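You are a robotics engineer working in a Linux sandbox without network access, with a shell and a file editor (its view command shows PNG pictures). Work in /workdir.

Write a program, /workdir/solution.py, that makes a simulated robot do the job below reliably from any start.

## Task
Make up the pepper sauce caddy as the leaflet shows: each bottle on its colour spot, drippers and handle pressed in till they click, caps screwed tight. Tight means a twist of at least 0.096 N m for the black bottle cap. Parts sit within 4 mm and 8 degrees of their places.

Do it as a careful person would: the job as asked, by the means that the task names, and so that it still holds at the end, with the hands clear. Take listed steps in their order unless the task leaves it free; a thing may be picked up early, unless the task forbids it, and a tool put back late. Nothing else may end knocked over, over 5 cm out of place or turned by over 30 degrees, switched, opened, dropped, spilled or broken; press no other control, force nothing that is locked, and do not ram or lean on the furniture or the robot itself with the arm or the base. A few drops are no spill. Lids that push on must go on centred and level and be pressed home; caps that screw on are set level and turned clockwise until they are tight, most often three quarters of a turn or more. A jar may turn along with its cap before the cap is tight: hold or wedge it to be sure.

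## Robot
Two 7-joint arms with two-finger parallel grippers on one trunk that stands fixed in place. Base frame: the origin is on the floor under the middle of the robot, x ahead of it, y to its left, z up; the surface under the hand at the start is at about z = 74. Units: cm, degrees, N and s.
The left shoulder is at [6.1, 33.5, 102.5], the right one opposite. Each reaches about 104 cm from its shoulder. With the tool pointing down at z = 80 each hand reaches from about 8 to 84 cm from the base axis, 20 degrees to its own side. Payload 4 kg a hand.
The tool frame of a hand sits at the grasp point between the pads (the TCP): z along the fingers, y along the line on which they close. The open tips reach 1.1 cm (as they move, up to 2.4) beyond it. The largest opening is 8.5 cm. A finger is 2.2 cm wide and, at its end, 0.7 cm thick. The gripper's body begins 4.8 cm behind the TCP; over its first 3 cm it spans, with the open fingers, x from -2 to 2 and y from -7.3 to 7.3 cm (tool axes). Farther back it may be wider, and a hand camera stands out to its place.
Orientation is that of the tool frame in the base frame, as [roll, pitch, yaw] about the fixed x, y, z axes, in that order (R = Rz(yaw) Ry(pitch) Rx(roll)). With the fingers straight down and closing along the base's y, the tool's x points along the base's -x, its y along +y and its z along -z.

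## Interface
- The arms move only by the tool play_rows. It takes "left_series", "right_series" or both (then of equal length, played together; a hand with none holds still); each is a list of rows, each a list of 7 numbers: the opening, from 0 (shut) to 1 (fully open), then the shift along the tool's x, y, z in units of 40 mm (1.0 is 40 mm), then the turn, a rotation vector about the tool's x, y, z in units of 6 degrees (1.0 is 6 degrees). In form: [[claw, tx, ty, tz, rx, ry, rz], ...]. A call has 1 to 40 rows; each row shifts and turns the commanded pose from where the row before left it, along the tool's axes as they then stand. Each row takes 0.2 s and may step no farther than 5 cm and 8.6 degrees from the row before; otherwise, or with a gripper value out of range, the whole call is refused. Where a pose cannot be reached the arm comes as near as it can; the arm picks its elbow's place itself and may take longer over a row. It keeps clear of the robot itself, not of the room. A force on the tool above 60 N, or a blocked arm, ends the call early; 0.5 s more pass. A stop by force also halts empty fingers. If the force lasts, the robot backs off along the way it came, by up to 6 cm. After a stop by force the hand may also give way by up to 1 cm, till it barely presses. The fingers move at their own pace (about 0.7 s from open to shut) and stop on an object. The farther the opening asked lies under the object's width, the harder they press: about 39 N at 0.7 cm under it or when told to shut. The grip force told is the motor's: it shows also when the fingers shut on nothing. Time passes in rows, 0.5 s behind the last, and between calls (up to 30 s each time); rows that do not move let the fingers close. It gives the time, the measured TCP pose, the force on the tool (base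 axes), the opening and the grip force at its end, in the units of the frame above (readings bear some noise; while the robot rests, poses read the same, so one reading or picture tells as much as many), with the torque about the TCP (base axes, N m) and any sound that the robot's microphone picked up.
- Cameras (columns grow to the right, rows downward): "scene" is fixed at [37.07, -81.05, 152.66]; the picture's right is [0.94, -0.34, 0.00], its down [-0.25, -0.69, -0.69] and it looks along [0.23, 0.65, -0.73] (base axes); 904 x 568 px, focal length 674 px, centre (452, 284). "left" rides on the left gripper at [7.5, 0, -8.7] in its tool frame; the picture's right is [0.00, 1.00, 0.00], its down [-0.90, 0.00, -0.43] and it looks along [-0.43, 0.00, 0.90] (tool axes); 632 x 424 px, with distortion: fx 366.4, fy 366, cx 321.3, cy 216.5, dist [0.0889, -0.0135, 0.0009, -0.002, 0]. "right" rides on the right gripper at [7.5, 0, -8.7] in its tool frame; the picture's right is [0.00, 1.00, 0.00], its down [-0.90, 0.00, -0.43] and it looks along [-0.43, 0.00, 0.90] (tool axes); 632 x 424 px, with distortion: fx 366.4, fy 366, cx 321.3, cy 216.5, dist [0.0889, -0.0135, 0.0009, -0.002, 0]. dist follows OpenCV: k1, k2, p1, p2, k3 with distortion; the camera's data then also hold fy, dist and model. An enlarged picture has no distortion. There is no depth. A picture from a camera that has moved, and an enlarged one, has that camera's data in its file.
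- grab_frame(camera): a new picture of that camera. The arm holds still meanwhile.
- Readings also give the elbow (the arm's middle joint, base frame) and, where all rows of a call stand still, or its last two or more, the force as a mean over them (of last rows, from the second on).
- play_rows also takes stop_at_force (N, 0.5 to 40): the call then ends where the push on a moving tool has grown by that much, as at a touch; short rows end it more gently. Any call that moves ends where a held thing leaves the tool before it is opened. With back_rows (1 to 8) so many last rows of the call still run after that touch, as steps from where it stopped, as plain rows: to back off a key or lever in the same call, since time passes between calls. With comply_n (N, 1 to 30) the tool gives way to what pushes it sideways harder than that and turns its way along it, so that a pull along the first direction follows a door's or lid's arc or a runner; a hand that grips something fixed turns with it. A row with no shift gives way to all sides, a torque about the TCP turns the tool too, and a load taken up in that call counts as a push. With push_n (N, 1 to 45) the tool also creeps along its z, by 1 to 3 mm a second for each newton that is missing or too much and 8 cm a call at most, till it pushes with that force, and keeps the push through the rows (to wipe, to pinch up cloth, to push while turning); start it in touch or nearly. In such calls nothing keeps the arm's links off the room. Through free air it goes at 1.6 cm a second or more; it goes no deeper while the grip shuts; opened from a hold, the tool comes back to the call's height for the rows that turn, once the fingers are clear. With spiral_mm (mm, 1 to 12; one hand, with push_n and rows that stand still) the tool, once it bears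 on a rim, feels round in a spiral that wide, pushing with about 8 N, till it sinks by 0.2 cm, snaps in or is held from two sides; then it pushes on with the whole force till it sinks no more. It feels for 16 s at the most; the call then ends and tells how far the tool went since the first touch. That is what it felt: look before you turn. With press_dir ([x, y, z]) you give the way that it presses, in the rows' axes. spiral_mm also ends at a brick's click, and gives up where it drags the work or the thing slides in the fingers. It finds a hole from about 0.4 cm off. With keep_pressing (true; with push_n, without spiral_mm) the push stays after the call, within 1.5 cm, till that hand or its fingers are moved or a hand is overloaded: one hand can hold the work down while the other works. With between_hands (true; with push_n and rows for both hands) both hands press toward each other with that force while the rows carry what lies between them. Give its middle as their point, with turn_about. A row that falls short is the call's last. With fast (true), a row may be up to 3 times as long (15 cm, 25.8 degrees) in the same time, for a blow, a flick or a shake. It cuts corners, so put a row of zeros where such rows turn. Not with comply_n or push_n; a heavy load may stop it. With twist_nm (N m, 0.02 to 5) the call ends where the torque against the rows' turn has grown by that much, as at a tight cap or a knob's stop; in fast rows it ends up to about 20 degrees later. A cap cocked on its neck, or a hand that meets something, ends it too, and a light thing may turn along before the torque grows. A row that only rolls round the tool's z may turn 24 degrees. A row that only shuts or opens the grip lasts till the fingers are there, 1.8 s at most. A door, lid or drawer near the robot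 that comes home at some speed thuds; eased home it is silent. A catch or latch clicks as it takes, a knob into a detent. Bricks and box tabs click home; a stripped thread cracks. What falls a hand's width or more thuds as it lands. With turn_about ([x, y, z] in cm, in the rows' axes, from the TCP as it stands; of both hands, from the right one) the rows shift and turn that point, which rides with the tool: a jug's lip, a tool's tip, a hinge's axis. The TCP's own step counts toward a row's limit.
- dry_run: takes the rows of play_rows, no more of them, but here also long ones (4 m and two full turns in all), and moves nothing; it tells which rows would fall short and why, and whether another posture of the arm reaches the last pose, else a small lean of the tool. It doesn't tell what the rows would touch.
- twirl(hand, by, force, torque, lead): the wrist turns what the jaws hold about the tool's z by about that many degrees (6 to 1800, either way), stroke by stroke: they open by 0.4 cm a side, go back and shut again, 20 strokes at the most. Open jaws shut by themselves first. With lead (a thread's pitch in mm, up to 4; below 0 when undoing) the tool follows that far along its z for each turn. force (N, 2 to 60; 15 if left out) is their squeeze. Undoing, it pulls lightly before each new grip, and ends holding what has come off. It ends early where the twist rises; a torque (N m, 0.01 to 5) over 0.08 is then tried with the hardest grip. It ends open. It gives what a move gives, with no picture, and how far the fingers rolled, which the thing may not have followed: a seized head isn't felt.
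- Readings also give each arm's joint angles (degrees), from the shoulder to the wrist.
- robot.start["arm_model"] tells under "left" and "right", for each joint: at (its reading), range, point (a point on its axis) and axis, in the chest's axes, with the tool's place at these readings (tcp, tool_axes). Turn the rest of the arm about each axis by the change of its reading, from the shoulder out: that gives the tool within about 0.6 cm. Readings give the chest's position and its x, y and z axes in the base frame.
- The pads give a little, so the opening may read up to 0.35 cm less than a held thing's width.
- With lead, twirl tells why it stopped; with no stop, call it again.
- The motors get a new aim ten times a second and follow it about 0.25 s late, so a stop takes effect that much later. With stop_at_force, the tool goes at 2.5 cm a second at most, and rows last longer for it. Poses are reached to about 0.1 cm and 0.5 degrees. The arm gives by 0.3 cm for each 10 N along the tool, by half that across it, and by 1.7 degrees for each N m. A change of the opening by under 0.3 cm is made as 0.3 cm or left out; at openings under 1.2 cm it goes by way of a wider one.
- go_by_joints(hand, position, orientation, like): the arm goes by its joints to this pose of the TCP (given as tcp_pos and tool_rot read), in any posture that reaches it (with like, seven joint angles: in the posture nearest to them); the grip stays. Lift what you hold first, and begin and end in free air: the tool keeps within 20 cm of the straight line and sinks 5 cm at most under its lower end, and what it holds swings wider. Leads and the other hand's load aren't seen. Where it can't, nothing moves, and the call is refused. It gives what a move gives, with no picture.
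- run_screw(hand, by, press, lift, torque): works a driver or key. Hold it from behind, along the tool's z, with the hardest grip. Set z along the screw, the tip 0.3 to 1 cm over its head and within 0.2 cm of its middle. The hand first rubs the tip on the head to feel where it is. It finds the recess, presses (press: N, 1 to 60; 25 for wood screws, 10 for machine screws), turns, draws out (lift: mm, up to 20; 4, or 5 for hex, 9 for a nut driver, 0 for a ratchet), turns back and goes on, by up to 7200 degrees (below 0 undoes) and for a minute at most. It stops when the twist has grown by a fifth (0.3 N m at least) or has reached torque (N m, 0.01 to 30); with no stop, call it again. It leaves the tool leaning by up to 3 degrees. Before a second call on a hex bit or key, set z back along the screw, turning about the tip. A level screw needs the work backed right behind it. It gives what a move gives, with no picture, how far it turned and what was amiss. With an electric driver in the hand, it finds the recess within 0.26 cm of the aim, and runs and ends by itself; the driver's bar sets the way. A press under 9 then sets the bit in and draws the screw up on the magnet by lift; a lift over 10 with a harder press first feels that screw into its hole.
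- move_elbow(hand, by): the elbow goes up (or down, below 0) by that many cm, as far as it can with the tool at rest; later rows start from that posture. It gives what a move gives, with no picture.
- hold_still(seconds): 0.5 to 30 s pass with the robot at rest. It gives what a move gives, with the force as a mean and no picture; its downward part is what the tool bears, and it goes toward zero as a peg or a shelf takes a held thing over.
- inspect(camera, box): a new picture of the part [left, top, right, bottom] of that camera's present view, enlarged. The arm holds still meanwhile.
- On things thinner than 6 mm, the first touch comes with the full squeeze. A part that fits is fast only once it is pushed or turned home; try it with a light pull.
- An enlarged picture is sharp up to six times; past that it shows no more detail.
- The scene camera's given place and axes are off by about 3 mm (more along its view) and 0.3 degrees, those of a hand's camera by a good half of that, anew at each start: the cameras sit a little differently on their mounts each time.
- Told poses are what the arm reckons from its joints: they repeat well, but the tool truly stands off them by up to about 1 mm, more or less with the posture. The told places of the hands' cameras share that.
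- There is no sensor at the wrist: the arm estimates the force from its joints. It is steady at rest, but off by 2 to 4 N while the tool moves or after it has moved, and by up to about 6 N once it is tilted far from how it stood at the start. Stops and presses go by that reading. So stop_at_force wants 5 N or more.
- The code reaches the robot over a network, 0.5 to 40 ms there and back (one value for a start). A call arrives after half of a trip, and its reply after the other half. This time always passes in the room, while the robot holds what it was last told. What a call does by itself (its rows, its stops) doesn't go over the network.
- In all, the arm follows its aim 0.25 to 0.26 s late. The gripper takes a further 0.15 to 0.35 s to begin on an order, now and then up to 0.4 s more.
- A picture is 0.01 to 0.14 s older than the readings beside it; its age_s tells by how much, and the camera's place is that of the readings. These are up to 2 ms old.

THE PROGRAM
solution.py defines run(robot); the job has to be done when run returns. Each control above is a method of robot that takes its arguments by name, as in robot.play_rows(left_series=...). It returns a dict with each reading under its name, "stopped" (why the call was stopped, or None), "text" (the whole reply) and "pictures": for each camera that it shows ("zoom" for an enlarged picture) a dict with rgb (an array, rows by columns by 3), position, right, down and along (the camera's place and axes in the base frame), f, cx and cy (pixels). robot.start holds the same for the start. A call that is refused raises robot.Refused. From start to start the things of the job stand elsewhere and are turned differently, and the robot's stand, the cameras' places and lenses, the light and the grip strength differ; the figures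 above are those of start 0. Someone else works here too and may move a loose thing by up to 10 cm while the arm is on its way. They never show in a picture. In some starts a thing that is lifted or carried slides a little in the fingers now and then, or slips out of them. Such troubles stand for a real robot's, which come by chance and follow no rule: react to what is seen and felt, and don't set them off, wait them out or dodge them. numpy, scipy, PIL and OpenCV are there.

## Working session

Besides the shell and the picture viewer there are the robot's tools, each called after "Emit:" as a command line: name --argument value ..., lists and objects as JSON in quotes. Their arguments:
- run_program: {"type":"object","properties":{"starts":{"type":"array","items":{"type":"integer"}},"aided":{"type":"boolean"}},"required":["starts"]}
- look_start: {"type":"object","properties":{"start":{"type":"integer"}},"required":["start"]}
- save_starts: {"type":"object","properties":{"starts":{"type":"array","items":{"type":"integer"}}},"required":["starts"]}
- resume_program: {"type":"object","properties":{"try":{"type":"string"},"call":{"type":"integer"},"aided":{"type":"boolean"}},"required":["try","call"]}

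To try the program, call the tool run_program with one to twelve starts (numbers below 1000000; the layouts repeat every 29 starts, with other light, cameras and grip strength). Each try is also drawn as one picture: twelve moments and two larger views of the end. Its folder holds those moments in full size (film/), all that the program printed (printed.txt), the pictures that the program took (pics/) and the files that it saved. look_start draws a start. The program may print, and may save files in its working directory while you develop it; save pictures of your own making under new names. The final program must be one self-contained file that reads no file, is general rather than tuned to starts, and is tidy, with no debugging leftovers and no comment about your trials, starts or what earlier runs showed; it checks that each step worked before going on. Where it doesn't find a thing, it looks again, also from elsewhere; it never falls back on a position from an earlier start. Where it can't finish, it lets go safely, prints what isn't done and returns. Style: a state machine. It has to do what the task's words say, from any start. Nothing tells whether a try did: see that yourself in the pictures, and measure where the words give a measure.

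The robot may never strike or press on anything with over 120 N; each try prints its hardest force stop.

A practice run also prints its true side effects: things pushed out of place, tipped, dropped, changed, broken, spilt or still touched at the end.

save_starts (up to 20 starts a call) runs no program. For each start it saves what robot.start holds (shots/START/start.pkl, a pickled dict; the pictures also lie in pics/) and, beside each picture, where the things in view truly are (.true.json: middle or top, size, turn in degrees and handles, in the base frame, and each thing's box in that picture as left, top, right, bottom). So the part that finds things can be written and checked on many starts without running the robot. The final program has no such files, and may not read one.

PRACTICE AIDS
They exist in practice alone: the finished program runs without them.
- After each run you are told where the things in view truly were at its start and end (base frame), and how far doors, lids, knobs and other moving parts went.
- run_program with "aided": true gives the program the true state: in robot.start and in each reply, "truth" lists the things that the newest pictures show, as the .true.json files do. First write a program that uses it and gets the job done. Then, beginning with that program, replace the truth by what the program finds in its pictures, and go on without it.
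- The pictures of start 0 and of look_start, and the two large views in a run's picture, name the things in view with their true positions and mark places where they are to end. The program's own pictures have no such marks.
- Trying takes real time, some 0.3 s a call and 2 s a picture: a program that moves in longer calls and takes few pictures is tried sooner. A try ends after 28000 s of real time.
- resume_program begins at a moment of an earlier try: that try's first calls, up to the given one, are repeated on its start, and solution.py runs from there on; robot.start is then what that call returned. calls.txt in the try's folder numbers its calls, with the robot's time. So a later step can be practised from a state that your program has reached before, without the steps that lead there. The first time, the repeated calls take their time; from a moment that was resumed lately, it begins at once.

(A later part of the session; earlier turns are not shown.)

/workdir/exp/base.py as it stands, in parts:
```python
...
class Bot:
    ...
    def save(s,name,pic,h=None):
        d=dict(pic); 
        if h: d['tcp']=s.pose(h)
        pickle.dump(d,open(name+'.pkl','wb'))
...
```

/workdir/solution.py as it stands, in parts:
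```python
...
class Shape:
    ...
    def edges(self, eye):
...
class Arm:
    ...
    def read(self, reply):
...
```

```bash
cd /workdir; grep -il "crack\|thud" runs/02[5-8]*/log.txt; grep -h "] tighten" runs/028*/log.txt | sed 's/.*tz //' | head -50
```

```text
runs/025_start146/log.txt
runs/026_start177/log.txt
runs/027_start175/log.txt
[0.0, 0.1, 0.1, 0.16, 0.16, 0.26, 0.27, 0.3, -0.03]
[-0.05, 0.05, 0.18, 0.46, 0.35, 0.36, 0.03]
[-0.03, 0.07, 0.16, 0.41, 0.34, 0.29, 0.0]
[0.02, 0.12, 0.22, 0.13, 0.35, 0.27, 0.19, 0.31, -0.06]
[0.08, 0.21, 0.2, 0.15, 0.28, 0.41, 0.27, 0.38, -0.05]
[0.05, 0.13, 0.08, 0.14, 0.44, 0.36, -0.06]
[-0.08, 0.12, 0.15, 0.13, 0.4, 0.38, -0.11]
[-0.11, -0.03, 0.09, 0.05, 0.37, 0.32, -0.01]
[-0.08, 0.0, 0.05, 0.29, 0.44, 0.41, -0.06]
[-0.05, -0.02, 0.1, 0.14, 0.35, 0.25, -0.05]
[-0.08, 0.03, 0.06, 0.11, 0.08, 0.29, 0.33, -0.11]
[-0.05, 0.05, 0.08, -0.01, 0.36, 0.33, -0.09]
[0.09, 0.06, 0.24, 0.38, 0.5, 0.49, 0.03]
[-0.01, 0.02, 0.23, 0.19, 0.18, 0.42, 0.49, 0.06]
[0.01, 0.05, 0.25, 0.24, 0.19, 0.46, 0.44, 0.03]
[0.04, 0.02, 0.15, 0.18, 0.59, 0.51, 0.05]
[-0.03, -0.02, 0.12, -0.01, -0.01, 0.31, 0.33, -0.02]
[-0.11, -0.12, 0.06, 0.11, 0.07, 0.29, 0.58, -0.2]
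[-0.01, -0.04, -0.06, 0.19, 0.51, 0.3, -0.14]
[-0.02, 0.04, 0.05, 0.01, 0.12, 0.44, 0.23, 0.14, 0.26, -0.18]
[0.04, 0.25, 0.26, 0.52, 0.59, 0.5, 0.23]
[0.09, 0.15, 0.16, 0.45, 0.42, 0.39, 0.1]
[0.01, 0.09, 0.14, 0.17, 0.52, 0.41, 0.02]
[0.13, 0.25, 0.31, 0.28, 0.5, 0.4, 0.15]
[0.09, 0.23, 0.28, 0.07, 0.47, 0.47, 0.02]
[0.07, 0.34, 0.17, 0.47, 0.49, 0.41, 0.02]
[0.03, 0.09, 0.11, 0.14, 0.23, 0.43, 0.35, 0.15]
[0.16, 0.29, 0.34, 0.24, 0.32, 0.51, 0.33, 0.54, 0.08]
[-0.05, 0.01, 0.08, 0.4, 0.3, 0.36, -0.02]
[-0.01, 0.06, 0.05, 0.08, 0.26, 0.24, 0.24, 0.2, 0.47, -0.02]
[-0.13, 0.08, 0.15, 0.09, 0.15, 0.3, -0.12]
[0.04, 0.25, 0.24, 0.26, 0.42, 0.42, 0.09]
[-0.06, 0.09, 0.07, 0.17, 0.28, 0.43, -0.04]
[-0.07, 0.09, 0.11, 0.28, 0.39, 0.47, 0.01]
[-0.07, 0.14, 0.15, 0.2, 0.36, 0.25, -0.09]
[-0.08, 0.07, 0.06, 0.1, 0.45, 0.31, 0.02]
[0.04, 0.3, 0.32, 0.07, 0.26, 0.14, 0.19, 0.33, 0.08]
[-0.04, 0.1, 0.03, 0.12, 0.18, 0.15, 0.41, 0.33, -0.08]
[-0.04, 0.13, 0.23, 0.27, 0.13, 0.24, -0.03]
[-0.07, 0.06, 0.15, 0.09, 0.47, 0.55, -0.02]
[0.14, 0.27, 0.34, 0.26, 0.61, 0.44, 0.15]
[0.22, 0.24, 0.31, 0.38, 0.32, 0.49, 0.48, 0.57, 0.11]
[0.11, 0.23, 0.13, 0.19, 0.19, 0.5, 0.64, 0.25]
[0.09, 0.26, 0.24, 0.25, 0.58, 0.51, 0.05]
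[-0.04, 0.04, 0.12, 0.1, 0.19, 0.44, 0.53, 0.04]
[0.01, 0.1, 0.19, 0.2, 0.19, 0.41, 0.49, -0.04]
[0.03, 0.15, 0.24, 0.38, 0.29, 0.21, 0.31, -0.02]
[0.13, 0.23, 0.18, 0.28, 0.22, 0.18, 0.38, 0.59, 0.55, -0.07]
```

View /workdir/runs/028_start237/film.png

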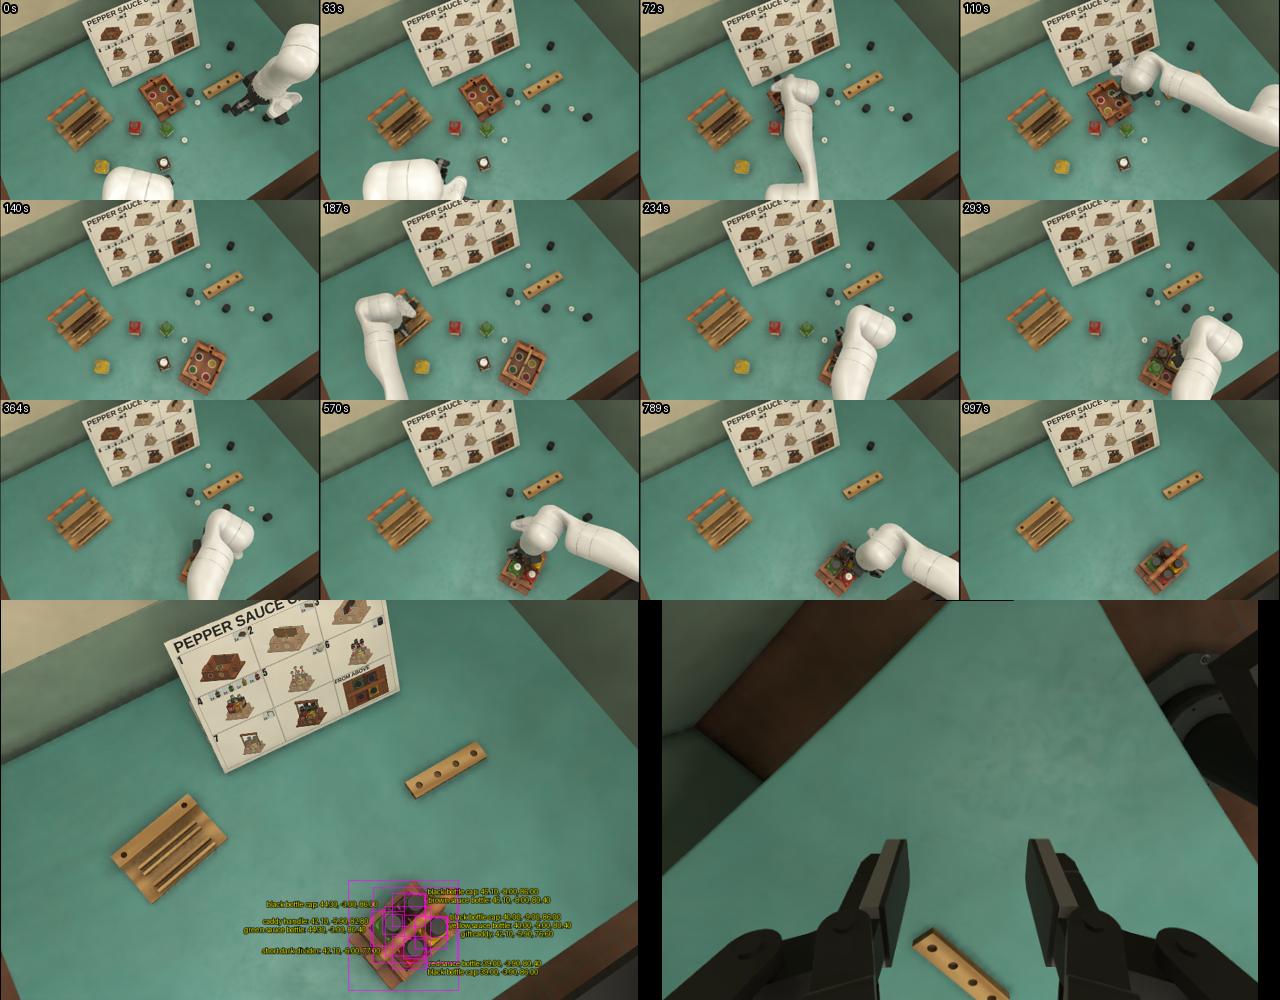

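```bash
cd /workdir; python3 - <<'EOF'
p='src/a_geom.py'; s=open(p).read()
doc='''"""Makes up the pepper sauce caddy: dividers, bottles, drippers, caps and handle, in the leaflet's order.

The hands' cameras find every part by its colour and by fitting its edges. The state machine Job then takes,
carries, aims, seats, fastens and checks one part after another, and searches for what was moved or has fallen."""

'''
if not s.startswith('"""'): open(p,'w').write(doc+s)
EOF
awk 'length>120{print FILENAME": "FNR}' src/*.py; python3 build.py; python3 -m pyflakes solution.py 2>&1 | head; grep -n "open(\|pickle\|truth\|print(" solution.py; grep -n "#" solution.py | grep -v "# ---" | cut -c1-170; md5sum solution.py; cp solution.py tmp/final_v1.py
```

```text
python3.13: No module named pyflakes
2080:            print("Not done:", name)
2087:        print("Trouble:", trouble)
17:# Frames (cm, degrees; poses are 4 x 4 matrices)
102:# Shapes, pictures, and the fit of a shape's edges to pictures
341:# The kit's parts (each with its origin in the middle of its foot) and the hand
344:FLOOR, RIM = 0.8, 5.2                       # heights in the caddy
345:CELL = 2.7                                  # a colour spot lies this far from both dividers
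349:COLLAR, MOUTH = 9.5, 11.2                   # heights on a bottle
352:BAR = 15.0                                  # height of the handle's bar over its feet
535:# One arm with its gripper and camera
540:GIVE = 0.055            # cm by which the arm is sent deeper than it stands, for each N of a push
617:    # Reach
659:    # Moves
750:    # Pictures
785:# Kinds of things: how each is told in a picture and where it may be gripped
937:# Finding things in wide pictures of the table
940:# Colours as measured against the table's: log red / green, log blue / green, and the spread of each.
1252:# Grips and ways that keep clear of the things on the table
1255:STANDOFF = 6.0          # the hand looks at a thing from this far behind its grip
1256:SPARE = 2.0             # the fingers open this much wider than a thing to take it
1257:LET_GO = 1.4            # and this much to leave it
1258:EASY_REACH = 63.0       # level distance from a shoulder up to which the hand can stand upright
1365:        if thing.carrier:       # a part that leans would jam in the rack and lift that too
1524:# The job as a state machine
1527:# Views of the table for the left hand (mirrored for the right): x, y, the tool's yaw and pitch, distance.
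1532:# Where a part bears on the rim, the next tries go aside by these steps: toward the camera, across, and turned.
1535:TIGHT, FIRM = 0.17, 0.27    # N m: a twist that proves a cap tight though the reading is rough, and the most to use
1536:PATIENCE = 14               # troubles and detours for one step
1582:    # Helpers: what is where
1622:    # Helpers: moving
1654:    # Helpers: looking
1773:    # Helpers: choosing
1849:    # States: the plain course of the job
2082:    # States: after a trouble
f005fec76c01b7ba63a8af9f4b74ce22  solution.py
```

Emit:
run_program --starts '[15,16,17,18,19,20,21,22,23,24]' --aided false

```text
start 15: the program ran to its end; ended at 913 s after 451 calls; force stops 0; side effects: none; picture: runs/029_start15/film.png
truly, at the start (base frame, cm): gift caddy middle [59.3, -3.5, 76.6], turned 75.0 degrees; long pale divider middle [74.2, 23.5, 76.6], turned -115.0 degrees; short dark divider middle [78.3, 21.6, 76.6], turned -115.0 degrees; red sauce bottle middle [54.8, 33.4, 79.6], turned 167.0 degrees; yellow sauce bottle middle [45.7, 31.9, 79.6], turned 45.0 degrees; green sauce bottle middle [73.4, -11.3, 79.6], turned 101.0 degrees; brown sauce bottle middle [44.2, -0.5, 79.6], turned 50.0 degrees; white dripper middle [72.0, -29.6, 75.0], turned -85.0 degrees; black bottle cap middle [46.7, -15.5, 75.6], turned 97.0 degrees; white dripper middle [47.5, -23.0, 75.0], turned 102.0 degrees; black bottle cap middle [66.7, -21.6, 75.6], turned -160.0 degrees; white dripper middle [65.9, -29.5, 75.0], turned 92.0 degrees; black bottle cap middle [71.2, -34.1, 75.6], turned 105.0 degrees; white dripper middle [34.6, -15.0, 75.0], turned -139.0 degrees; black bottle cap middle [51.5, -38.4, 75.6], turned 97.0 degrees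; caddy handle middle [82.3, 19.7, 82.3], turned -115.0 degrees
truly, at the end (base frame, cm): gift caddy middle [56.3, -0.1, 76.6], turned -115.0 degrees; long pale divider middle [56.4, -0.2, 77.0], turned -115.0 degrees; short dark divider middle [56.3, -0.2, 77.0], turned 155.0 degrees; red sauce bottle middle [55.1, 3.4, 80.4], turned 63.0 degrees; yellow sauce bottle middle [52.9, -1.6, 80.4], turned -26.0 degrees; green sauce bottle middle [59.8, 1.2, 80.4], turned 65.0 degrees; brown sauce bottle middle [57.7, -3.6, 80.4], turned 64.0 degrees; black bottle cap middle [59.8, 1.2, 86.0], turned 100.0 degrees; black bottle cap middle [57.7, -3.6, 86.0], turned -171.0 degrees; black bottle cap middle [52.9, -1.6, 86.0], turned 124.0 degrees; black bottle cap middle [55.1, 3.4, 86.0], turned 126.0 degrees; caddy handle middle [56.3, -0.1, 82.8], turned -115.0 degrees

start 16: the program ran to its end; ended at 854 s after 412 calls; force stops 0; side effects: none; picture: runs/029_start16/film.png
truly, at the start (base frame, cm): gift caddy middle [42.8, 18.0, 76.6], turned -68.0 degrees; long pale divider middle [60.5, 40.1, 76.6], turned -94.0 degrees; short dark divider middle [65.0, 39.8, 76.6], turned -94.0 degrees; red sauce bottle middle [44.5, 53.3, 79.6], turned 62.0 degrees; yellow sauce bottle middle [83.1, 34.7, 79.6], turned 172.0 degrees; green sauce bottle middle [46.7, 39.4, 79.6], turned 38.0 degrees; brown sauce bottle middle [57.9, 12.7, 79.6], turned 12.0 degrees; white dripper middle [48.9, -13.6, 75.0], turned 39.0 degrees; black bottle cap middle [39.7, 2.0, 75.6], turned 113.0 degrees; white dripper middle [67.6, -5.6, 75.0], turned 175.0 degrees; black bottle cap middle [57.7, 2.2, 75.6], turned 158.0 degrees; white dripper middle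 [62.9, 0.8, 75.0], turned -143.0 degrees; black bottle cap middle [57.6, -3.3, 75.6], turned -117.0 degrees; white dripper middle [30.1, 4.1, 75.0], turned 90.0 degrees; black bottle cap middle [49.5, -32.3, 75.6], turned 135.0 degrees; caddy handle middle [69.5, 39.5, 82.3], turned -94.0 degrees
truly, at the end (base frame, cm): gift caddy middle [43.2, 17.5, 76.6], turned -86.0 degrees; long pale divider middle [43.3, 17.4, 77.0], turned 94.0 degrees; short dark divider middle [43.2, 17.4, 77.0], turned -176.0 degrees; red sauce bottle middle [40.4, 19.9, 80.4], turned 2.0 degrees; yellow sauce bottle middle [40.8, 14.7, 80.4], turned -178.0 degrees; green sauce bottle middle [45.6, 20.3, 80.4], turned 4.0 degrees; brown sauce bottle middle [46.0, 15.0, 80.4], turned 3.0 degrees; black bottle cap middle [45.6, 20.3, 86.0], turned 131.0 degrees; black bottle cap middle [46.0, 15.0, 86.0], turned 147.0 degrees; black bottle cap middle [40.8, 14.7, 86.0], turned -130.0 degrees; black bottle cap middle [40.4, 19.9, 86.0], turned -178.0 degrees; caddy handle middle [43.2, 17.5, 82.8], turned 94.0 degrees; divider rack middle [64.9, 39.8, 75.2], turned -94.0 degrees

start 17: the program ran to its end; ended at 986 s after 493 calls; force stops 0; side effects: none; picture: runs/029_start17/film.png
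truly, at the start (base frame, cm): gift caddy middle [50.0, 15.0, 76.6], turned 137.0 degrees; long pale divider middle [64.4, 42.1, 76.6], turned -101.0 degrees; short dark divider middle [68.9, 41.2, 76.6], turned -101.0 degrees; red sauce bottle middle [73.0, 11.9, 79.6], turned -50.0 degrees; yellow sauce bottle middle [54.8, 41.3, 79.6], turned 28.0 degrees; green sauce bottle middle [54.7, 31.7, 79.6], turned -158.0 degrees; brown sauce bottle middle [49.5, 57.7, 79.6], turned 104.0 degrees; white dripper middle [63.5, 2.6, 75.0], turned -116.0 degrees; black bottle cap middle [36.9, -16.5, 75.6], turned -75.0 degrees; white dripper middle [72.2, -5.0, 75.0], turned 137.0 degrees; black bottle cap middle [38.3, -1.9, 75.6], turned -176.0 degrees; white dripper middle [46.9, -31.5, 75.0], turned 157.0 degrees; black bottle cap middle [52.3, -15.0, 75.6], turned -14.0 degrees; white dripper middle [69.1, -11.5, 75.0], turned 175.0 degrees; black bottle cap middle [46.7, -15.1, 75.6], turned -48.0 degrees; caddy handle middle [73.3, 40.4, 82.3], turned -101.0 degrees
truly, at the end (base frame, cm): gift caddy middle [46.3, 6.4, 76.6], turned 111.0 degrees; long pale divider middle [46.3, 6.4, 77.0], turned -69.0 degrees; short dark divider middle [46.3, 6.4, 77.0], turned -159.0 degrees; red sauce bottle middle [49.7, 4.9, 80.4], turned -71.0 degrees; yellow sauce bottle middle [47.9, 9.9, 80.4], turned 20.0 degrees; green sauce bottle middle [44.8, 2.9, 80.4], turned -161.0 degrees; brown sauce bottle middle [43.0, 7.9, 80.4], turned 20.0 degrees; black bottle cap middle [47.9, 9.9, 86.0], turned -55.0 degrees; black bottle cap middle [49.7, 4.9, 86.0], turned 172.0 degrees; black bottle cap middle [43.0, 7.9, 86.0], turned 6.0 degrees; black bottle cap middle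 [44.8, 2.9, 86.0], turned -44.0 degrees; caddy handle middle [46.3, 6.4, 82.8], turned -69.0 degrees
Trouble: no cap in sight

start 18: the program ran to its end; ended at 996 s after 495 calls; force stops 0; side effects: none; picture: runs/029_start18/film.png
truly, at the start (base frame, cm): gift caddy middle [59.1, 7.6, 76.6], turned -94.0 degrees; long pale divider middle [62.3, 35.0, 76.6], turned -96.0 degrees; short dark divider middle [66.7, 34.5, 76.6], turned -96.0 degrees; red sauce bottle middle [70.1, 17.1, 79.6], turned -68.0 degrees; yellow sauce bottle middle [77.8, 45.1, 79.6], turned -168.0 degrees; green sauce bottle middle [39.4, 9.9, 79.6], turned -8.0 degrees; brown sauce bottle middle [45.4, 57.3, 79.6], turned 116.0 degrees; white dripper middle [58.1, 21.3, 75.0], turned 42.0 degrees; black bottle cap middle [48.5, 6.1, 75.6], turned -62.0 degrees; white dripper middle [69.7, -14.0, 75.0], turned -118.0 degrees; black bottle cap middle [68.8, -23.4, 75.6], turned 154.0 degrees; white dripper middle [43.1, -1.5, 75.0], turned -121.0 degrees; black bottle cap middle [67.5, -31.5, 75.6], turned 78.0 degrees; white dripper middle [34.7, -1.5, 75.0], turned 75.0 degrees; black bottle cap middle [74.2, 5.4, 75.6], turned -51.0 degrees; caddy handle middle [71.2, 34.0, 82.3], turned -96.0 degrees
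truly, at the end (base frame, cm): gift caddy middle [40.0, -12.3, 76.6], turned 162.0 degrees; long pale divider middle [39.9, -12.4, 77.0], turned 162.0 degrees; short dark divider middle [39.9, -12.3, 77.0], turned 72.0 degrees; red sauce bottle middle [43.3, -10.6, 80.4], turned -109.0 degrees; yellow sauce bottle middle [38.3, -9.0, 80.4], turned 70.0 degrees; green sauce bottle middle [41.6, -15.7, 80.4], turned -20.0 degrees; brown sauce bottle middle [36.6, -14.1, 80.4], turned -19.0 degrees; black bottle cap middle [36.6, -14.1, 86.0], turned -94.0 degrees; black bottle cap middle [41.6, -15.7, 86.0], turned 148.0 degrees; black bottle cap middle [38.3, -9.0, 86.0], turned 123.0 degrees; black bottle cap middle [43.3, -10.6, 86.0], turned -101.0 degrees; caddy handle middle [40.0, -12.3, 82.8], turned 162.0 degrees
Trouble: the fingers closed to 2.2 cm on the cap

start 19: the program ran to its end; ended at 899 s after 449 calls; force stops 0; side effects: none; picture: runs/029_start19/film.png
truly, at the start (base frame, cm): gift caddy middle [66.0, -8.0, 76.6], turned 84.0 degrees; long pale divider middle [63.4, 16.5, 76.6], turned -122.0 degrees; short dark divider middle [67.3, 14.1, 76.6], turned -122.0 degrees; red sauce bottle middle [43.7, -11.1, 79.6], turned -116.0 degrees; yellow sauce bottle middle [51.6, 34.9, 79.6], turned 132.0 degrees; green sauce bottle middle [83.3, 22.4, 79.6], turned 114.0 degrees; brown sauce bottle middle [43.9, 13.0, 79.6], turned -4.0 degrees; white dripper middle [50.0, -17.6, 75.0], turned -10.0 degrees; black bottle cap middle [78.2, -23.2, 75.6], turned 114.0 degrees; white dripper middle [47.7, -24.4, 75.0], turned -175.0 degrees; black bottle cap middle [68.0, -21.7, 75.6], turned 98.0 degrees; white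 dripper middle [73.4, -21.7, 75.0], turned -29.0 degrees; black bottle cap middle [77.6, -34.7, 75.6], turned 39.0 degrees; white dripper middle [70.8, -55.9, 75.0], turned -154.0 degrees; black bottle cap middle [62.4, -23.9, 75.6], turned -138.0 degrees; caddy handle middle [71.1, 11.8, 82.3], turned -122.0 degrees
truly, at the end (base frame, cm): gift caddy middle [52.1, -0.8, 76.6], turned 100.0 degrees; long pale divider middle [52.0, -0.8, 77.0], turned -80.0 degrees; short dark divider middle [52.0, -0.8, 77.0], turned -170.0 degrees; red sauce bottle middle [55.1, -3.0, 80.4], turned -82.0 degrees; yellow sauce bottle middle [54.2, 2.2, 80.4], turned 99.0 degrees; green sauce bottle middle [49.9, -3.9, 80.4], turned 9.0 degrees; brown sauce bottle middle [49.0, 1.3, 80.4], turned 9.0 degrees; black bottle cap middle [54.2, 2.2, 86.0], turned 108.0 degrees; black bottle cap middle [49.9, -3.9, 86.0], turned 92.0 degrees; black bottle cap middle [55.1, -3.0, 86.0], turned 62.0 degrees; black bottle cap middle [49.0, 1.3, 86.0], turned -129.0 degrees; caddy handle middle [52.1, -0.8, 82.8], turned -80.0 degrees; dripper rack middle [65.0, -37.0, 74.6], turned -90.0 degrees

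start 20: the program ran to its end; ended at 940 s after 482 calls; force stops 0; side effects: none; picture: runs/029_start20/film.png
truly, at the start (base frame, cm): gift caddy middle [72.3, -6.9, 76.6], turned -70.0 degrees; long pale divider middle [65.5, 20.8, 76.6], turned -90.0 degrees; short dark divider middle [70.0, 20.8, 76.6], turned -90.0 degrees; red sauce bottle middle [87.7, 7.0, 79.6], turned 3.0 degrees; yellow sauce bottle middle [48.0, 7.0, 79.6], turned -109.0 degrees; green sauce bottle middle [43.7, 17.1, 79.6], turned -108.0 degrees; brown sauce bottle middle [58.6, -3.6, 79.6], turned -123.0 degrees; white dripper middle [41.2, -24.2, 75.0], turned -27.0 degrees; black bottle cap middle [72.5, -35.6, 75.6], turned -73.0 degrees; white dripper middle [58.8, -27.3, 75.0], turned -36.0 degrees; black bottle cap middle [56.0, -41.0, 75.6], turned 122.0 degrees; white dripper middle [49.3, -41.0, 75.0], turned 46.0 degrees; black bottle cap middle [55.5, -16.3, 75.6], turned 148.0 degrees; white dripper middle [45.2, -9.7, 75.0], turned -94.0 degrees; black bottle cap middle [50.8, -35.8, 75.6], turned -176.0 degrees; caddy handle middle [74.5, 20.9, 82.3], turned -90.0 degrees
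truly, at the end (base frame, cm): gift caddy middle [37.6, -3.5, 76.6], turned 45.0 degrees; long pale divider middle [37.6, -3.5, 77.0], turned -135.0 degrees; short dark divider middle [37.7, -3.5, 77.0], turned -45.0 degrees; red sauce bottle middle [37.7, -7.3, 80.4], turned -136.0 degrees; yellow sauce bottle middle [41.3, -3.4, 80.4], turned -136.0 degrees; green sauce bottle middle [34.0, -3.6, 80.4], turned -135.0 degrees; brown sauce bottle middle [37.6, 0.2, 80.4], turned -135.0 degrees; black bottle cap middle [37.7, -7.3, 86.0], turned -63.0 degrees; black bottle cap middle [41.3, -3.4, 86.0], turned 150.0 degrees; black bottle cap middle [37.6, 0.2, 86.0], turned 165.0 degrees; black bottle cap middle [34.0, -3.6, 86.0], turned -113.0 degrees; caddy handle middle [37.6, -3.5, 82.8], turned -135.0 degrees; dripper rack middle [65.0, -37.0, 74.6], turned -90.0 degrees

start 21: the program ran to its end; ended at 878 s after 438 calls; force stops 0; side effects: none; picture: runs/029_start21/film.png
truly, at the start (base frame, cm): gift caddy middle [48.9, 21.7, 76.6], turned 127.0 degrees; long pale divider middle [62.5, 27.0, 76.6], turned -90.0 degrees; short dark divider middle [67.0, 27.0, 76.6], turned -90.0 degrees; red sauce bottle middle [84.9, 21.0, 79.6], turned 43.0 degrees; yellow sauce bottle middle [51.6, 37.7, 79.6], turned -113.0 degrees; green sauce bottle middle [65.7, 9.1, 79.6], turned -178.0 degrees; brown sauce bottle middle [46.0, 48.6, 79.6], turned 123.0 degrees; white dripper middle [53.3, -14.6, 75.0], turned -92.0 degrees; black bottle cap middle [56.6, -7.8, 75.6], turned 74.0 degrees; white dripper middle [44.3, -35.2, 75.0], turned 139.0 degrees; black bottle cap middle [71.3, 3.4, 75.6], turned 155.0 degrees; white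 dripper middle [47.1, -1.3, 75.0], turned 174.0 degrees; black bottle cap middle [54.1, -35.6, 75.6], turned 106.0 degrees; white dripper middle [40.0, -21.4, 75.0], turned 1.0 degrees; black bottle cap middle [67.7, -27.7, 75.6], turned -59.0 degrees; caddy handle middle [71.5, 27.0, 82.3], turned -90.0 degrees
truly, at the end (base frame, cm): gift caddy middle [42.2, 10.2, 76.6], turned 39.0 degrees; long pale divider middle [42.2, 10.3, 77.0], turned -141.0 degrees; short dark divider middle [42.3, 10.3, 77.0], turned -51.0 degrees; red sauce bottle middle [41.9, 6.5, 80.4], turned 37.0 degrees; yellow sauce bottle middle [45.9, 9.9, 80.4], turned -142.0 degrees; green sauce bottle middle [38.6, 10.6, 80.4], turned 129.0 degrees; brown sauce bottle middle [42.6, 13.9, 80.4], turned 37.0 degrees; black bottle cap middle [42.6, 13.9, 86.0], turned 82.0 degrees; black bottle cap middle [41.9, 6.5, 86.0], turned -152.0 degrees; black bottle cap middle [45.9, 9.9, 86.0], turned 128.0 degrees; black bottle cap middle [38.6, 10.6, 86.0], turned -14.0 degrees; caddy handle middle [42.2, 10.2, 82.8], turned 39.0 degrees

start 22: the program ran to its end; ended at 947 s after 479 calls; force stops 0; side effects: none; picture: runs/029_start22/film.png
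truly, at the start (base frame, cm): gift caddy middle [47.1, -5.3, 76.6], turned 7.0 degrees; long pale divider middle [62.5, 27.6, 76.6], turned -92.0 degrees; short dark divider middle [67.0, 27.5, 76.6], turned -92.0 degrees; red sauce bottle middle [54.5, 29.2, 79.6], turned 108.0 degrees; yellow sauce bottle middle [53.5, 38.4, 79.6], turned -34.0 degrees; green sauce bottle middle [63.5, 13.0, 79.6], turned -2.0 degrees; brown sauce bottle middle [32.6, 9.0, 79.6], turned -122.0 degrees; white dripper middle [71.3, 11.8, 75.0], turned -11.0 degrees; black bottle cap middle [41.4, 5.1, 75.6], turned 178.0 degrees; white dripper middle [34.9, -10.0, 75.0], turned 164.0 degrees; black bottle cap middle [42.1, -30.5, 75.6], turned 128.0 degrees; white dripper middle [65.1, -12.7, 75.0], turned 33.0 degrees; black bottle cap middle [51.3, -25.6, 75.6], turned 101.0 degrees; white dripper middle [68.7, 2.0, 75.0], turned 12.0 degrees; black bottle cap middle [59.6, -40.5, 75.6], turned 122.0 degrees; caddy handle middle [71.5, 27.3, 82.3], turned -92.0 degrees
truly, at the end (base frame, cm): gift caddy middle [47.3, -5.3, 76.6], turned 2.0 degrees; long pale divider middle [47.3, -5.2, 77.0], turned -178.0 degrees; short dark divider middle [47.4, -5.2, 77.0], turned -88.0 degrees; red sauce bottle middle [44.8, -8.1, 80.4], turned 91.0 degrees; yellow sauce bottle middle [50.1, -7.8, 80.4], turned -90.0 degrees; green sauce bottle middle [44.6, -2.7, 80.4], turned 2.0 degrees; brown sauce bottle middle [49.8, -2.5, 80.4], turned -89.0 degrees; black bottle cap middle [49.8, -2.5, 86.0], turned 165.0 degrees; black bottle cap middle [44.8, -8.1, 86.0], turned 160.0 degrees; black bottle cap middle [44.6, -2.7, 86.0], turned 119.0 degrees; black bottle cap middle [50.1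, -7.8, 86.0], turned 149.0 degrees; caddy handle middle [47.3, -5.3, 82.8], turned -178.0 degrees
Trouble: no brown bottle in sight

start 23: the program ran to its end; ended at 970 s after 478 calls; force stops 0; side effects: none; picture: runs/029_start23/film.png
truly, at the start (base frame, cm): gift caddy middle [69.0, -17.7, 76.6], turned 174.0 degrees; long pale divider middle [60.9, 18.2, 76.6], turned -93.0 degrees; short dark divider middle [65.4, 17.9, 76.6], turned -93.0 degrees; red sauce bottle middle [72.7, -5.4, 79.6], turned -159.0 degrees; yellow sauce bottle middle [56.6, 0.7, 79.6], turned -70.0 degrees; green sauce bottle middle [80.5, 16.5, 79.6], turned 138.0 degrees; brown sauce bottle middle [48.7, 7.2, 79.6], turned -74.0 degrees; white dripper middle [72.3, -29.3, 75.0], turned -115.0 degrees; black bottle cap middle [50.5, -32.8, 75.6], turned -164.0 degrees; white dripper middle [51.2, -48.6, 75.0], turned -70.0 degrees; black bottle cap middle [43.1, -12.3, 75.6], turned -8.0 degrees; white dripper middle [55.7, -11.5, 75.0], turned -169.0 degrees; black bottle cap middle [36.7, -41.4, 75.6], turned 147.0 degrees; white dripper middle [43.5, -38.0, 75.0], turned 30.0 degrees; black bottle cap middle [37.0, -35.5, 75.6], turned -150.0 degrees; caddy handle middle [69.9, 17.7, 82.3], turned -93.0 degrees
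truly, at the end (base frame, cm): gift caddy middle [38.5, -2.6, 76.6], turned -165.0 degrees; long pale divider middle [38.5, -2.7, 77.0], turned -165.0 degrees; short dark divider middle [38.4, -2.6, 77.0], turned -75.0 degrees; red sauce bottle middle [40.4, 0.6, 80.4], turned -166.0 degrees; yellow sauce bottle middle [35.3, -0.7, 80.4], turned -77.0 degrees; green sauce bottle middle [41.7, -4.4, 80.4], turned 14.0 degrees; brown sauce bottle middle [36.6, -5.8, 80.4], turned -77.0 degrees; black bottle cap middle [41.7, -4.4, 86.0], turned -105.0 degrees; black bottle cap middle [36.6, -5.8, 86.0], turned -23.0 degrees; black bottle cap middle [35.3, -0.7, 86.0], turned -110.0 degrees; black bottle cap middle [40.4, 0.6, 86.0], turned -91.0 degrees; caddy handle middle [38.5, -2.6, 82.8], turned 14.0 degrees; dripper rack middle [60.0, -37.0, 74.6], turned -90.0 degrees
Trouble: the short divider has swung in the fingers

start 24: the program ran to its end; ended at 483 s after 209 calls; force stops 0; side effects: none; picture: runs/029_start24/film.png
truly, at the start (base frame, cm): gift caddy middle [65.5, -11.6, 76.6], turned 102.0 degrees; long pale divider middle [68.1, 17.9, 76.6], turned -82.0 degrees; short dark divider middle [72.6, 18.5, 76.6], turned -82.0 degrees; red sauce bottle middle [38.2, -2.8, 79.6], turned -123.0 degrees; yellow sauce bottle middle [52.0, 33.5, 79.6], turned 118.0 degrees; green sauce bottle middle [50.9, -19.2, 79.6], turned -169.0 degrees; brown sauce bottle middle [56.7, 6.0, 79.6], turned -119.0 degrees; white dripper middle [45.6, -3.7, 75.0], turned -125.0 degrees; black bottle cap middle [55.3, -56.7, 75.6], turned -170.0 degrees; white dripper middle [67.6, -40.7, 75.0], turned -145.0 degrees; black bottle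 cap middle [75.0, -50.1, 75.6], turned -90.0 degrees; white dripper middle [51.6, -1.0, 75.0], turned 134.0 degrees; black bottle cap middle [42.1, -27.6, 75.6], turned 153.0 degrees; white dripper middle [65.8, -27.8, 75.0], turned 44.0 degrees; black bottle cap middle [51.4, -26.7, 75.6], turned -70.0 degrees; caddy handle middle [77.0, 19.1, 82.3], turned -82.0 degrees
truly, at the end (base frame, cm): gift caddy middle [39.9, 9.9, 76.6], turned 150.0 degrees; long pale divider middle [39.8, 9.9, 77.0], turned -30.0 degrees; short dark divider middle [73.6, 18.6, 76.1], turned -82.0 degrees; red sauce bottle middle [38.2, -2.8, 79.6], turned -123.0 degrees; yellow sauce bottle middle [52.0, 33.5, 79.6], turned 118.0 degrees; green sauce bottle middle [50.9, -19.2, 79.6], turned -169.0 degrees; brown sauce bottle middle [56.7, 6.0, 79.6], turned -119.0 degrees; white dripper middle [45.6, -3.7, 75.0], turned -125.0 degrees; black bottle cap middle [55.3, -56.7, 75.6], turned -170.0 degrees; white dripper middle [67.6, -40.7, 75.0], turned -145.0 degrees; black bottle cap middle [75.0, -50.1, 75.6], turned -90.0 degrees; white dripper middle [51.6, -1.0, 75.0], turned 134.0 degrees; black bottle cap middle [42.1, -27.6, 75.6], turned 153.0 degrees; white dripper middle [65.8, -27.8, 75.0], turned 44.0 degrees; black bottle cap middle [51.4, -26.7, 75.6], turned -70.0 degrees; caddy handle middle [77.0, 19.1, 82.3], turned -82.0 degrees
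Trouble: the short divider slipped out of the fingers
Trouble: the short divider lies out of reach
Trouble: the short divider lies out of reach
Trouble: the short divider lies out of reach
Trouble: no clear grip on the short divider
Trouble: no clear grip on the short divider
Trouble: the short divider lies out of reach
Trouble: no clear grip on the short divider
Not done: short divider
Not done: brown bottle
Not done: green bottle
Not done: yellow bottle
Not done: red bottle
Not done: dripper of the brown bottle
Not done: dripper of the green bottle
Not done: dripper of the yellow bottle
Not done: dripper of the red bottle
Not done: cap of the brown bottle
Not done: cap of the green bottle
Not done: cap of the yellow bottle
Not done: cap of the red bottle
Not done: handle
```

View /workdir/runs/029_start24/film.png

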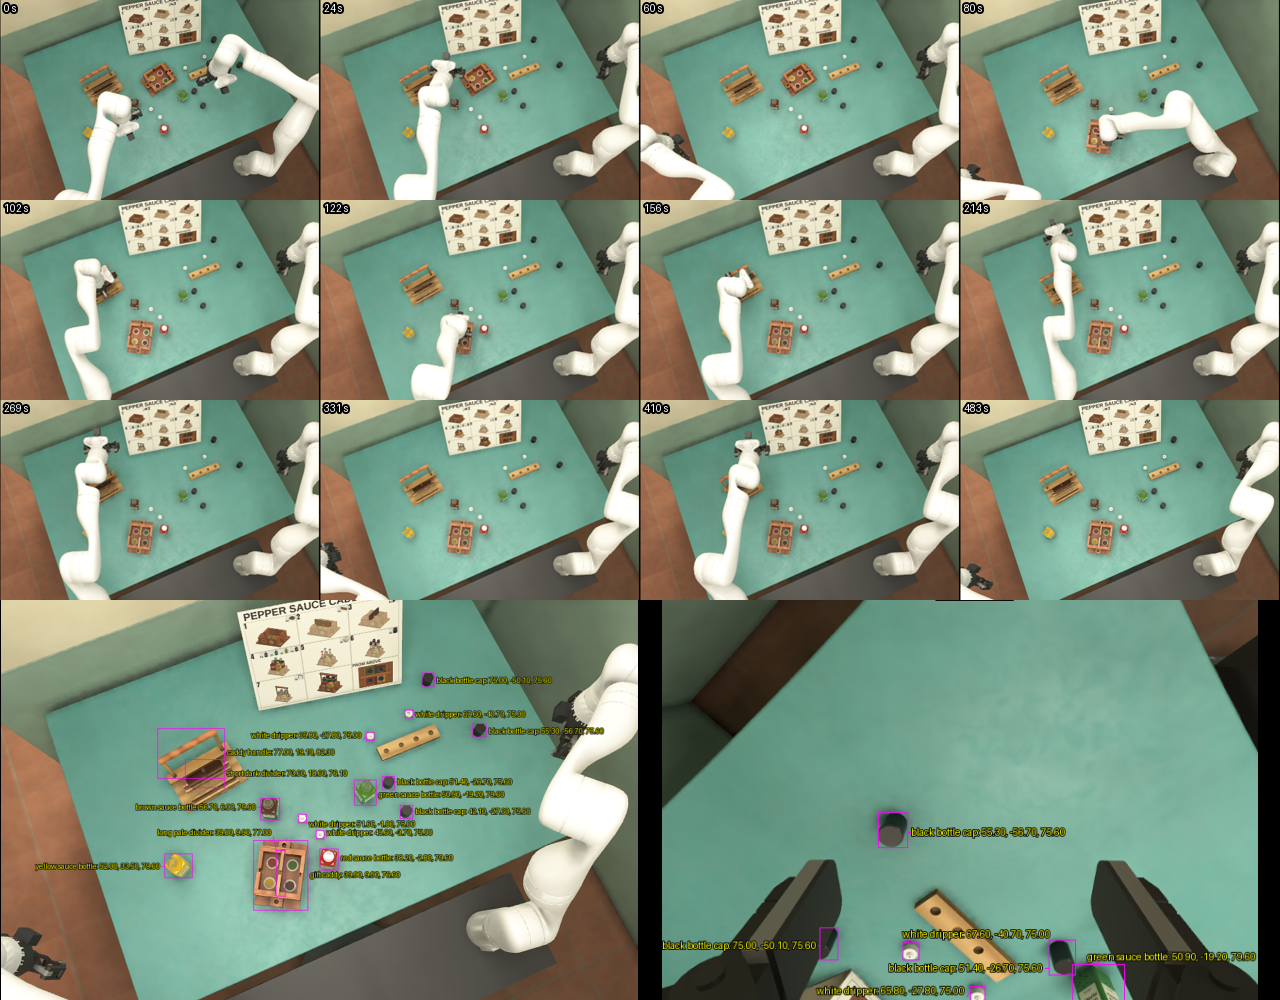

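```bash
cd /workdir; ls runs/029_start24 runs/029_start24/pics | head -150 | tr '\n' ' '; sed -n 40,90p runs/029_start24/calls.txt | cut -c1-200
```

```text
runs/029_start24: calls.txt film film.png pics printed.txt solution.py  runs/029_start24/pics: 000_left.json 000_left.png 000_right.json 000_right.png 000_scene.json 000_scene.png 003_right.json 003_right.png 007_right.json 007_right.png 011_right.json 011_right.png 016_left.json 016_left.png 020_left.json 020_left.png 023_left.json 023_left.png 027_left.json 027_left.png 031_left.json 031_left.png 038_zoom.json 038_zoom.png 047_zoom.json 047_zoom.png 054_zoom.json 054_zoom.png 062_zoom.json 062_zoom.png 071_zoom.json 071_zoom.png 072_zoom.json 072_zoom.png 082_zoom.json 082_zoom.png 083_zoom.json 083_zoom.png 092_zoom.json 092_zoom.png 097_zoom.json 097_zoom.png 100_zoom.json 100_zoom.png 114_left.json 114_left.png 117_left.json 117_left.png 121_left.json 121_left.png 124_left.json 124_left.png 129_left.json 129_left.png 132_left.json 132_left.png 137_left.json 137_left.png 140_left.json 140_left.png 146_right.json 146_right.png 152_left.json 152_left.png 161_right.json 161_right.png 164_right.json 164_right.png 167_right.json 167_right.png 174_left.json 174_left.png 177_left.json 177_left.png 180_left.json 180_left.png 183_left.json 183_left.png 187_left.json 187_left.png 193_left.json 193_left.png 196_left.json 196_left.png 203_right.json 203_right.png 209_left.json 209_left.png 214_left.json 214_left.png 217_left.json 217_left.png 220_left.json 220_left.png 226_right.json 226_right.png 230_right.json 230_right.png 234_right.json 234_right.png 237_right.json 237_right.png 240_right.json 240_right.png 40 81.4 s play_rows
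41 85.4 s play_rows
42 86.5 s play_rows
43 87.9 s play_rows
44 87.9 s inspect
45 88.1 s dry_run
46 93.7 s play_rows
47 93.7 s dry_run
48 102.4 s play_rows
49 103.2 s play_rows
50 103.3 s inspect
51 104.1 s play_rows
52 107.0 s play_rows
53 108.3 s play_rows
54 110.1 s play_rows
55 110.2 s dry_run
56 114.5 s play_rows
57 114.5 s inspect
58 114.8 s inspect
59 115.8 s play_rows
60 116.6 s play_rows
61 117.3 s play_rows
62 118.0 s play_rows
63 118.8 s play_rows
64 119.5 s play_rows
65 121.7 s play_rows
66 122.8 s play_rows
67 122.8 s inspect
68 123.1 s inspect
69 124.1 s play_rows
70 124.9 s play_rows
71 125.7 s play_rows
72 126.4 s play_rows
73 127.1 s play_rows
74 127.9 s play_rows
75 130.6 s play_rows
76 130.6 s inspect
77 135.1 s play_rows
78 136.2 s play_rows
79 137.8 s play_rows
80 137.8 s inspect
81 138.1 s dry_run
82 141.2 s play_rows
83 141.3 s inspect
84 142.6 s play_rows
85 143.3 s play_rows
86 147.8 s play_rows
87 149.0 s play_rows
88 151.9 s play_rows
89 152.0 s dry_run
90 153.2 s play_rows
```

```bash
cd /workdir; sed -n 82,112p runs/029_start24/calls.txt | tr '\n' ';'; python3 - <<'EOF'
from PIL import Image
d='runs/029_start24/pics/'
ims=[Image.open(d+n+'.png').convert('RGB').resize((632,424)) for n in ['100_zoom','114_left','117_left','121_left','124_left','129_left']]
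M=Image.new('RGB',(632*3,848))
for i,im in enumerate(ims): M.paste(im,(632*(i%3),424*(i//3)))
M.save('tmp/a.png')
EOF
```

```text
82 141.2 s play_rows;83 141.3 s inspect;84 142.6 s play_rows;85 143.3 s play_rows;86 147.8 s play_rows;87 149.0 s play_rows;88 151.9 s play_rows;89 152.0 s dry_run;90 153.2 s play_rows;91 154.3 s play_rows;92 156.1 s play_rows;93 156.6 s dry_run;94 159.1 s play_rows;95 159.2 s grab_frame;96 159.2 s dry_run;97 162.4 s play_rows;98 162.4 s grab_frame;99 162.5 s dry_run;100 169.8 s play_rows;101 169.8 s grab_frame;102 169.9 s dry_run;103 174.1 s play_rows;104 174.1 s grab_frame;105 196.0 s play_rows;106 196.2 s dry_run;107 199.7 s play_rows;108 199.7 s grab_frame;109 199.7 s dry_run;110 201.9 s play_rows;111 201.9 s grab_frame;112 214.1 s play_rows;
```

View /workdir/tmp/a.png

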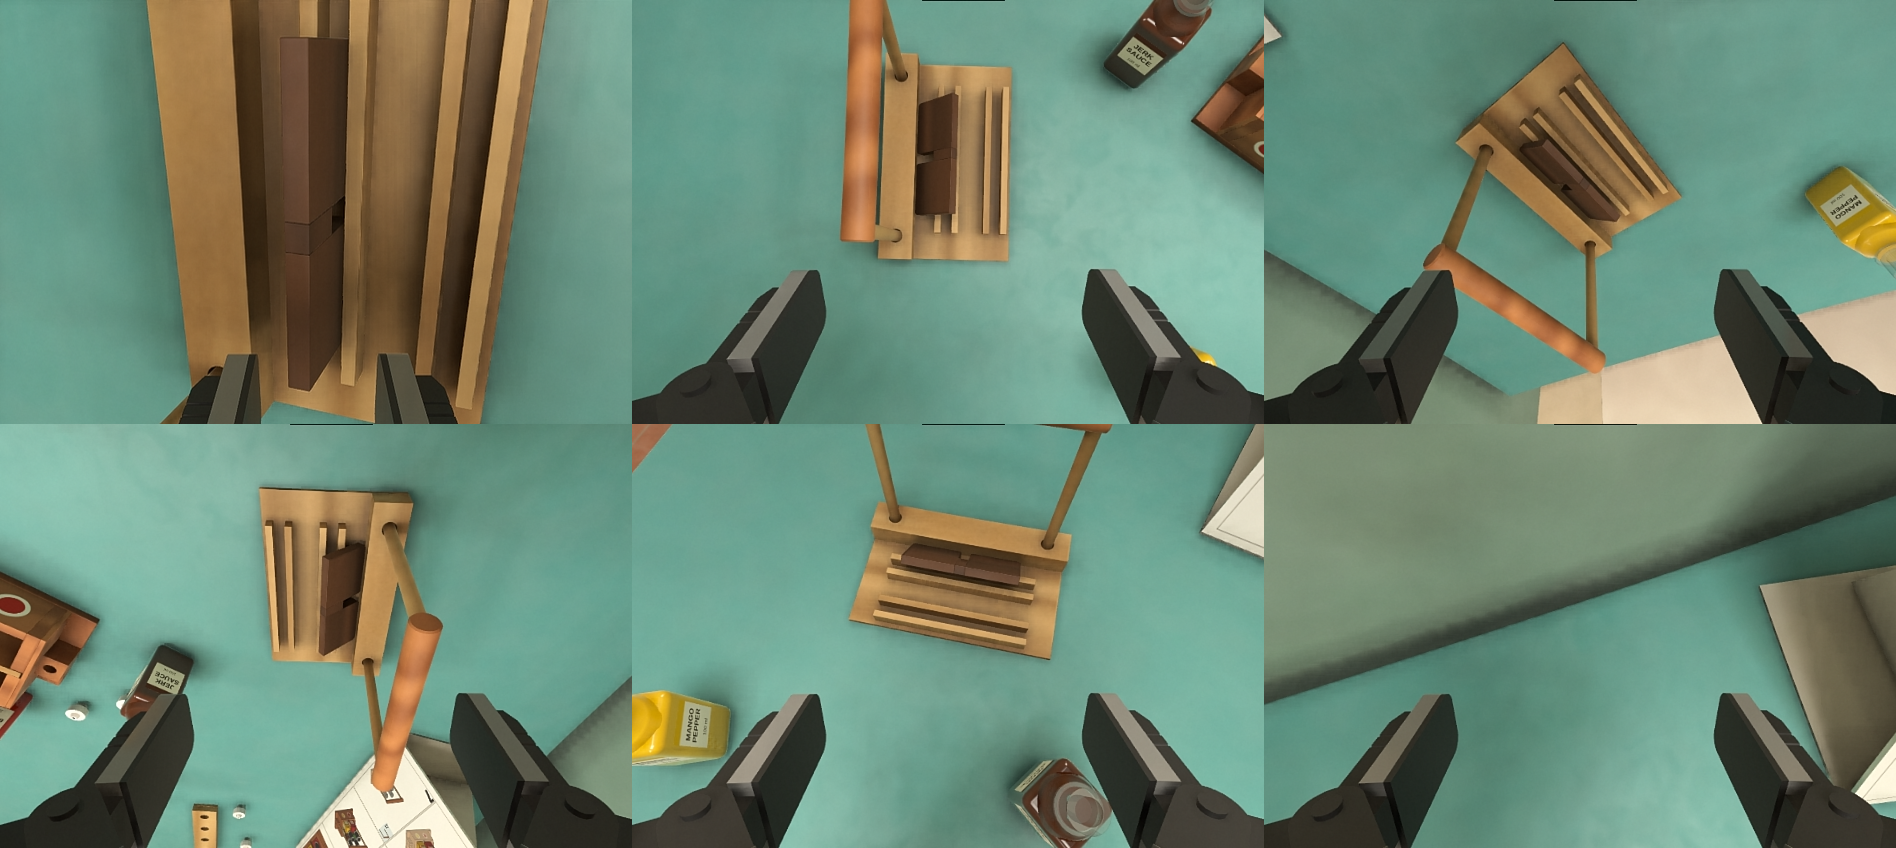

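```bash
cd /workdir; cat exp/lib.py; cat exp/drop.py; cat exp/drops2.py; cat runs/029_start24/pics/114_left.json; cat exp/ed.py
```

```text
import glob,json,pickle,sys
for _f in sorted(glob.glob('/workdir/src/[a-z]_*.py')): exec(compile(open(_f).read(),_f,'exec'))
exec(open('/workdir/exp/dims.py').read())
from PIL import Image
sys.path.insert(0,'/workdir')
from mont import mont
np.set_printoptions(precision=2,suppress=True,linewidth=170)
def start(s): return load(f'/workdir/shots/{s}/start.pkl')
def truth(s):
    th={}
    for c in ('scene','left','right'):
        for t in json.load(open(f'/workdir/shots/{s}/pics/000_{c}.true.json'))['things']: th[(t['name'],tuple(t['centre']))]=t
    return list(th.values())
def survey_views(s):
    d=load(glob.glob(f'/workdir/runs/*_start{s}/survey.pkl')[0]); out=[]
    for p,m,T,w in d['views']:
        v=View(p,m); v.blockers.append((fingers_cover(w),T,0.15)); out.append(v)
    return out,list(d['truth'].values())
def tpose(t): return shift(t['centre'][0],t['centre'][1],t['foot_top_z'][0])@turn(z=t['yaw'])
SURV=[0,1,2,3,4,5,6,7,9,11,12,13]
KINDS={k.name:k for k in [CADDY,RACK,STRIP,LEAFLET,LONG,SHORT,HANDLE,DRIPPER,CAP,*BOTTLES.values()]}
NAME={'gift caddy':CADDY,'short dark divider':RACK,'dripper rack':STRIP,'white dripper':DRIPPER,'black bottle cap':CAP,**{c+' sauce bottle':BOTTLES[c] for c in COLOURS}}
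def unpack(d,arm):
    p=dict(d['picture']); p['rgb']=cv2.imdecode(np.frombuffer(p['rgb'],np.uint8),1); v=View(p,d['mount'])
    v.blockers=[(fingers_cover(arm[1]) if n=='fingers' else KINDS[n].shape,T,g) for n,T,g in d['blockers']]; return v
def runlog(r): return load(f'/workdir/runs/{r}/log.pkl')
def show_fits(r,idx,out='/workdir/tmp/a.png',cols=3,scale=.85):
    L=runlog(r); ims=[]
    for i in idx:
        f=L['fits'][i]; v=unpack(f['view'],f['arm']); ims.append(draw(v,[(KINDS[f['kind']].shape,f['after'])]))
    mont(ims,out,cols,scale)

# ---- development only: forced drops
_RNG = None
def DROP(job, step): return None
_carry = Job.carry
def carry(self):
    k = DROP(self, self.step)
    if k is None or getattr(self.step, "dropped", 0) or self.step.is_detour: return _carry(self)
    self.step.dropped = 1; arm = self.arm
    path = route(arm, self.tool_over_seat(self.hover_height(self.seat_pose())), self.obstacles())
    if k: arm.follow(path[:k])
    part = arm.held; arm.opening = arm.width + 0.7; arm.held = None
    arm.follow(path[k:k + 2] if k else [arm.aim] * 2)
    part.put(arm.pose @ part.local, None)
    log("FORCED DROP", k, "at", part.pose[:3, 3])
    raise Trouble(f"the {part.kind.name} was dropped")
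Job.carry = carry
_init = Job.__init__
def _ji(self, robot):
    global _RNG, _SEED
    _SEED = int(robot.start["pictures"]["scene"]["rgb"][::7, ::7].sum() % 9973)
    _RNG = np.random.default_rng(_SEED); _init(self, robot)
Job.__init__ = _ji
ONLY = lambda s: s.kind in (CADDY, LONG, SHORT, HANDLE) or "brown" in s.name or "green" in s.name
def DROP(job, step):
    if step.kind is CADDY: return None
    chance = 0.0 if "bottle" in step.kind.name else 1.0 if step.kind is HANDLE else 0.5
    if _RNG.random() >= chance: return None
    return int(_RNG.choice([0, 1, 2, 3] if step.kind in (LONG, SHORT, HANDLE) else [0, 1, 2, 3, 5]))
{"position": [70.84, 26.51, 109.45], "right": [-0.9849, -0.1732, 0.0022], "down": [-0.1728, 0.9818, -0.0787], "along": [0.0115, -0.078, -0.9969], "f": 366.4, "cx": 321.3, "cy": 216.5, "fy": 366.0, "dist": [0.0889, -0.0135, 0.0009, -0.002, 0], "model": "radial", "age_s": 0.025}def sub(f,a,b,n=1):
    s=open(f).read(); assert s.count(a)>=1,(f,a); open(f,'w').write(s.replace(a,b) if n==0 else s.replace(a,b,n))
def between(f,a,b,new):
    s=open(f).read(); i=s.index(a); j=s.index(b,i) if b else len(s); open(f,'w').write(s[:i]+new+s[j:])
A,B,C,D,K,F,G,J=['/workdir/src/'+n for n in 'a_geom.py b_fit.py c_shapes.py d_arm.py e_kinds.py f_find.py g_plan.py h_job.py'.split()]
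DEV='/workdir/exp/dev.py'
```

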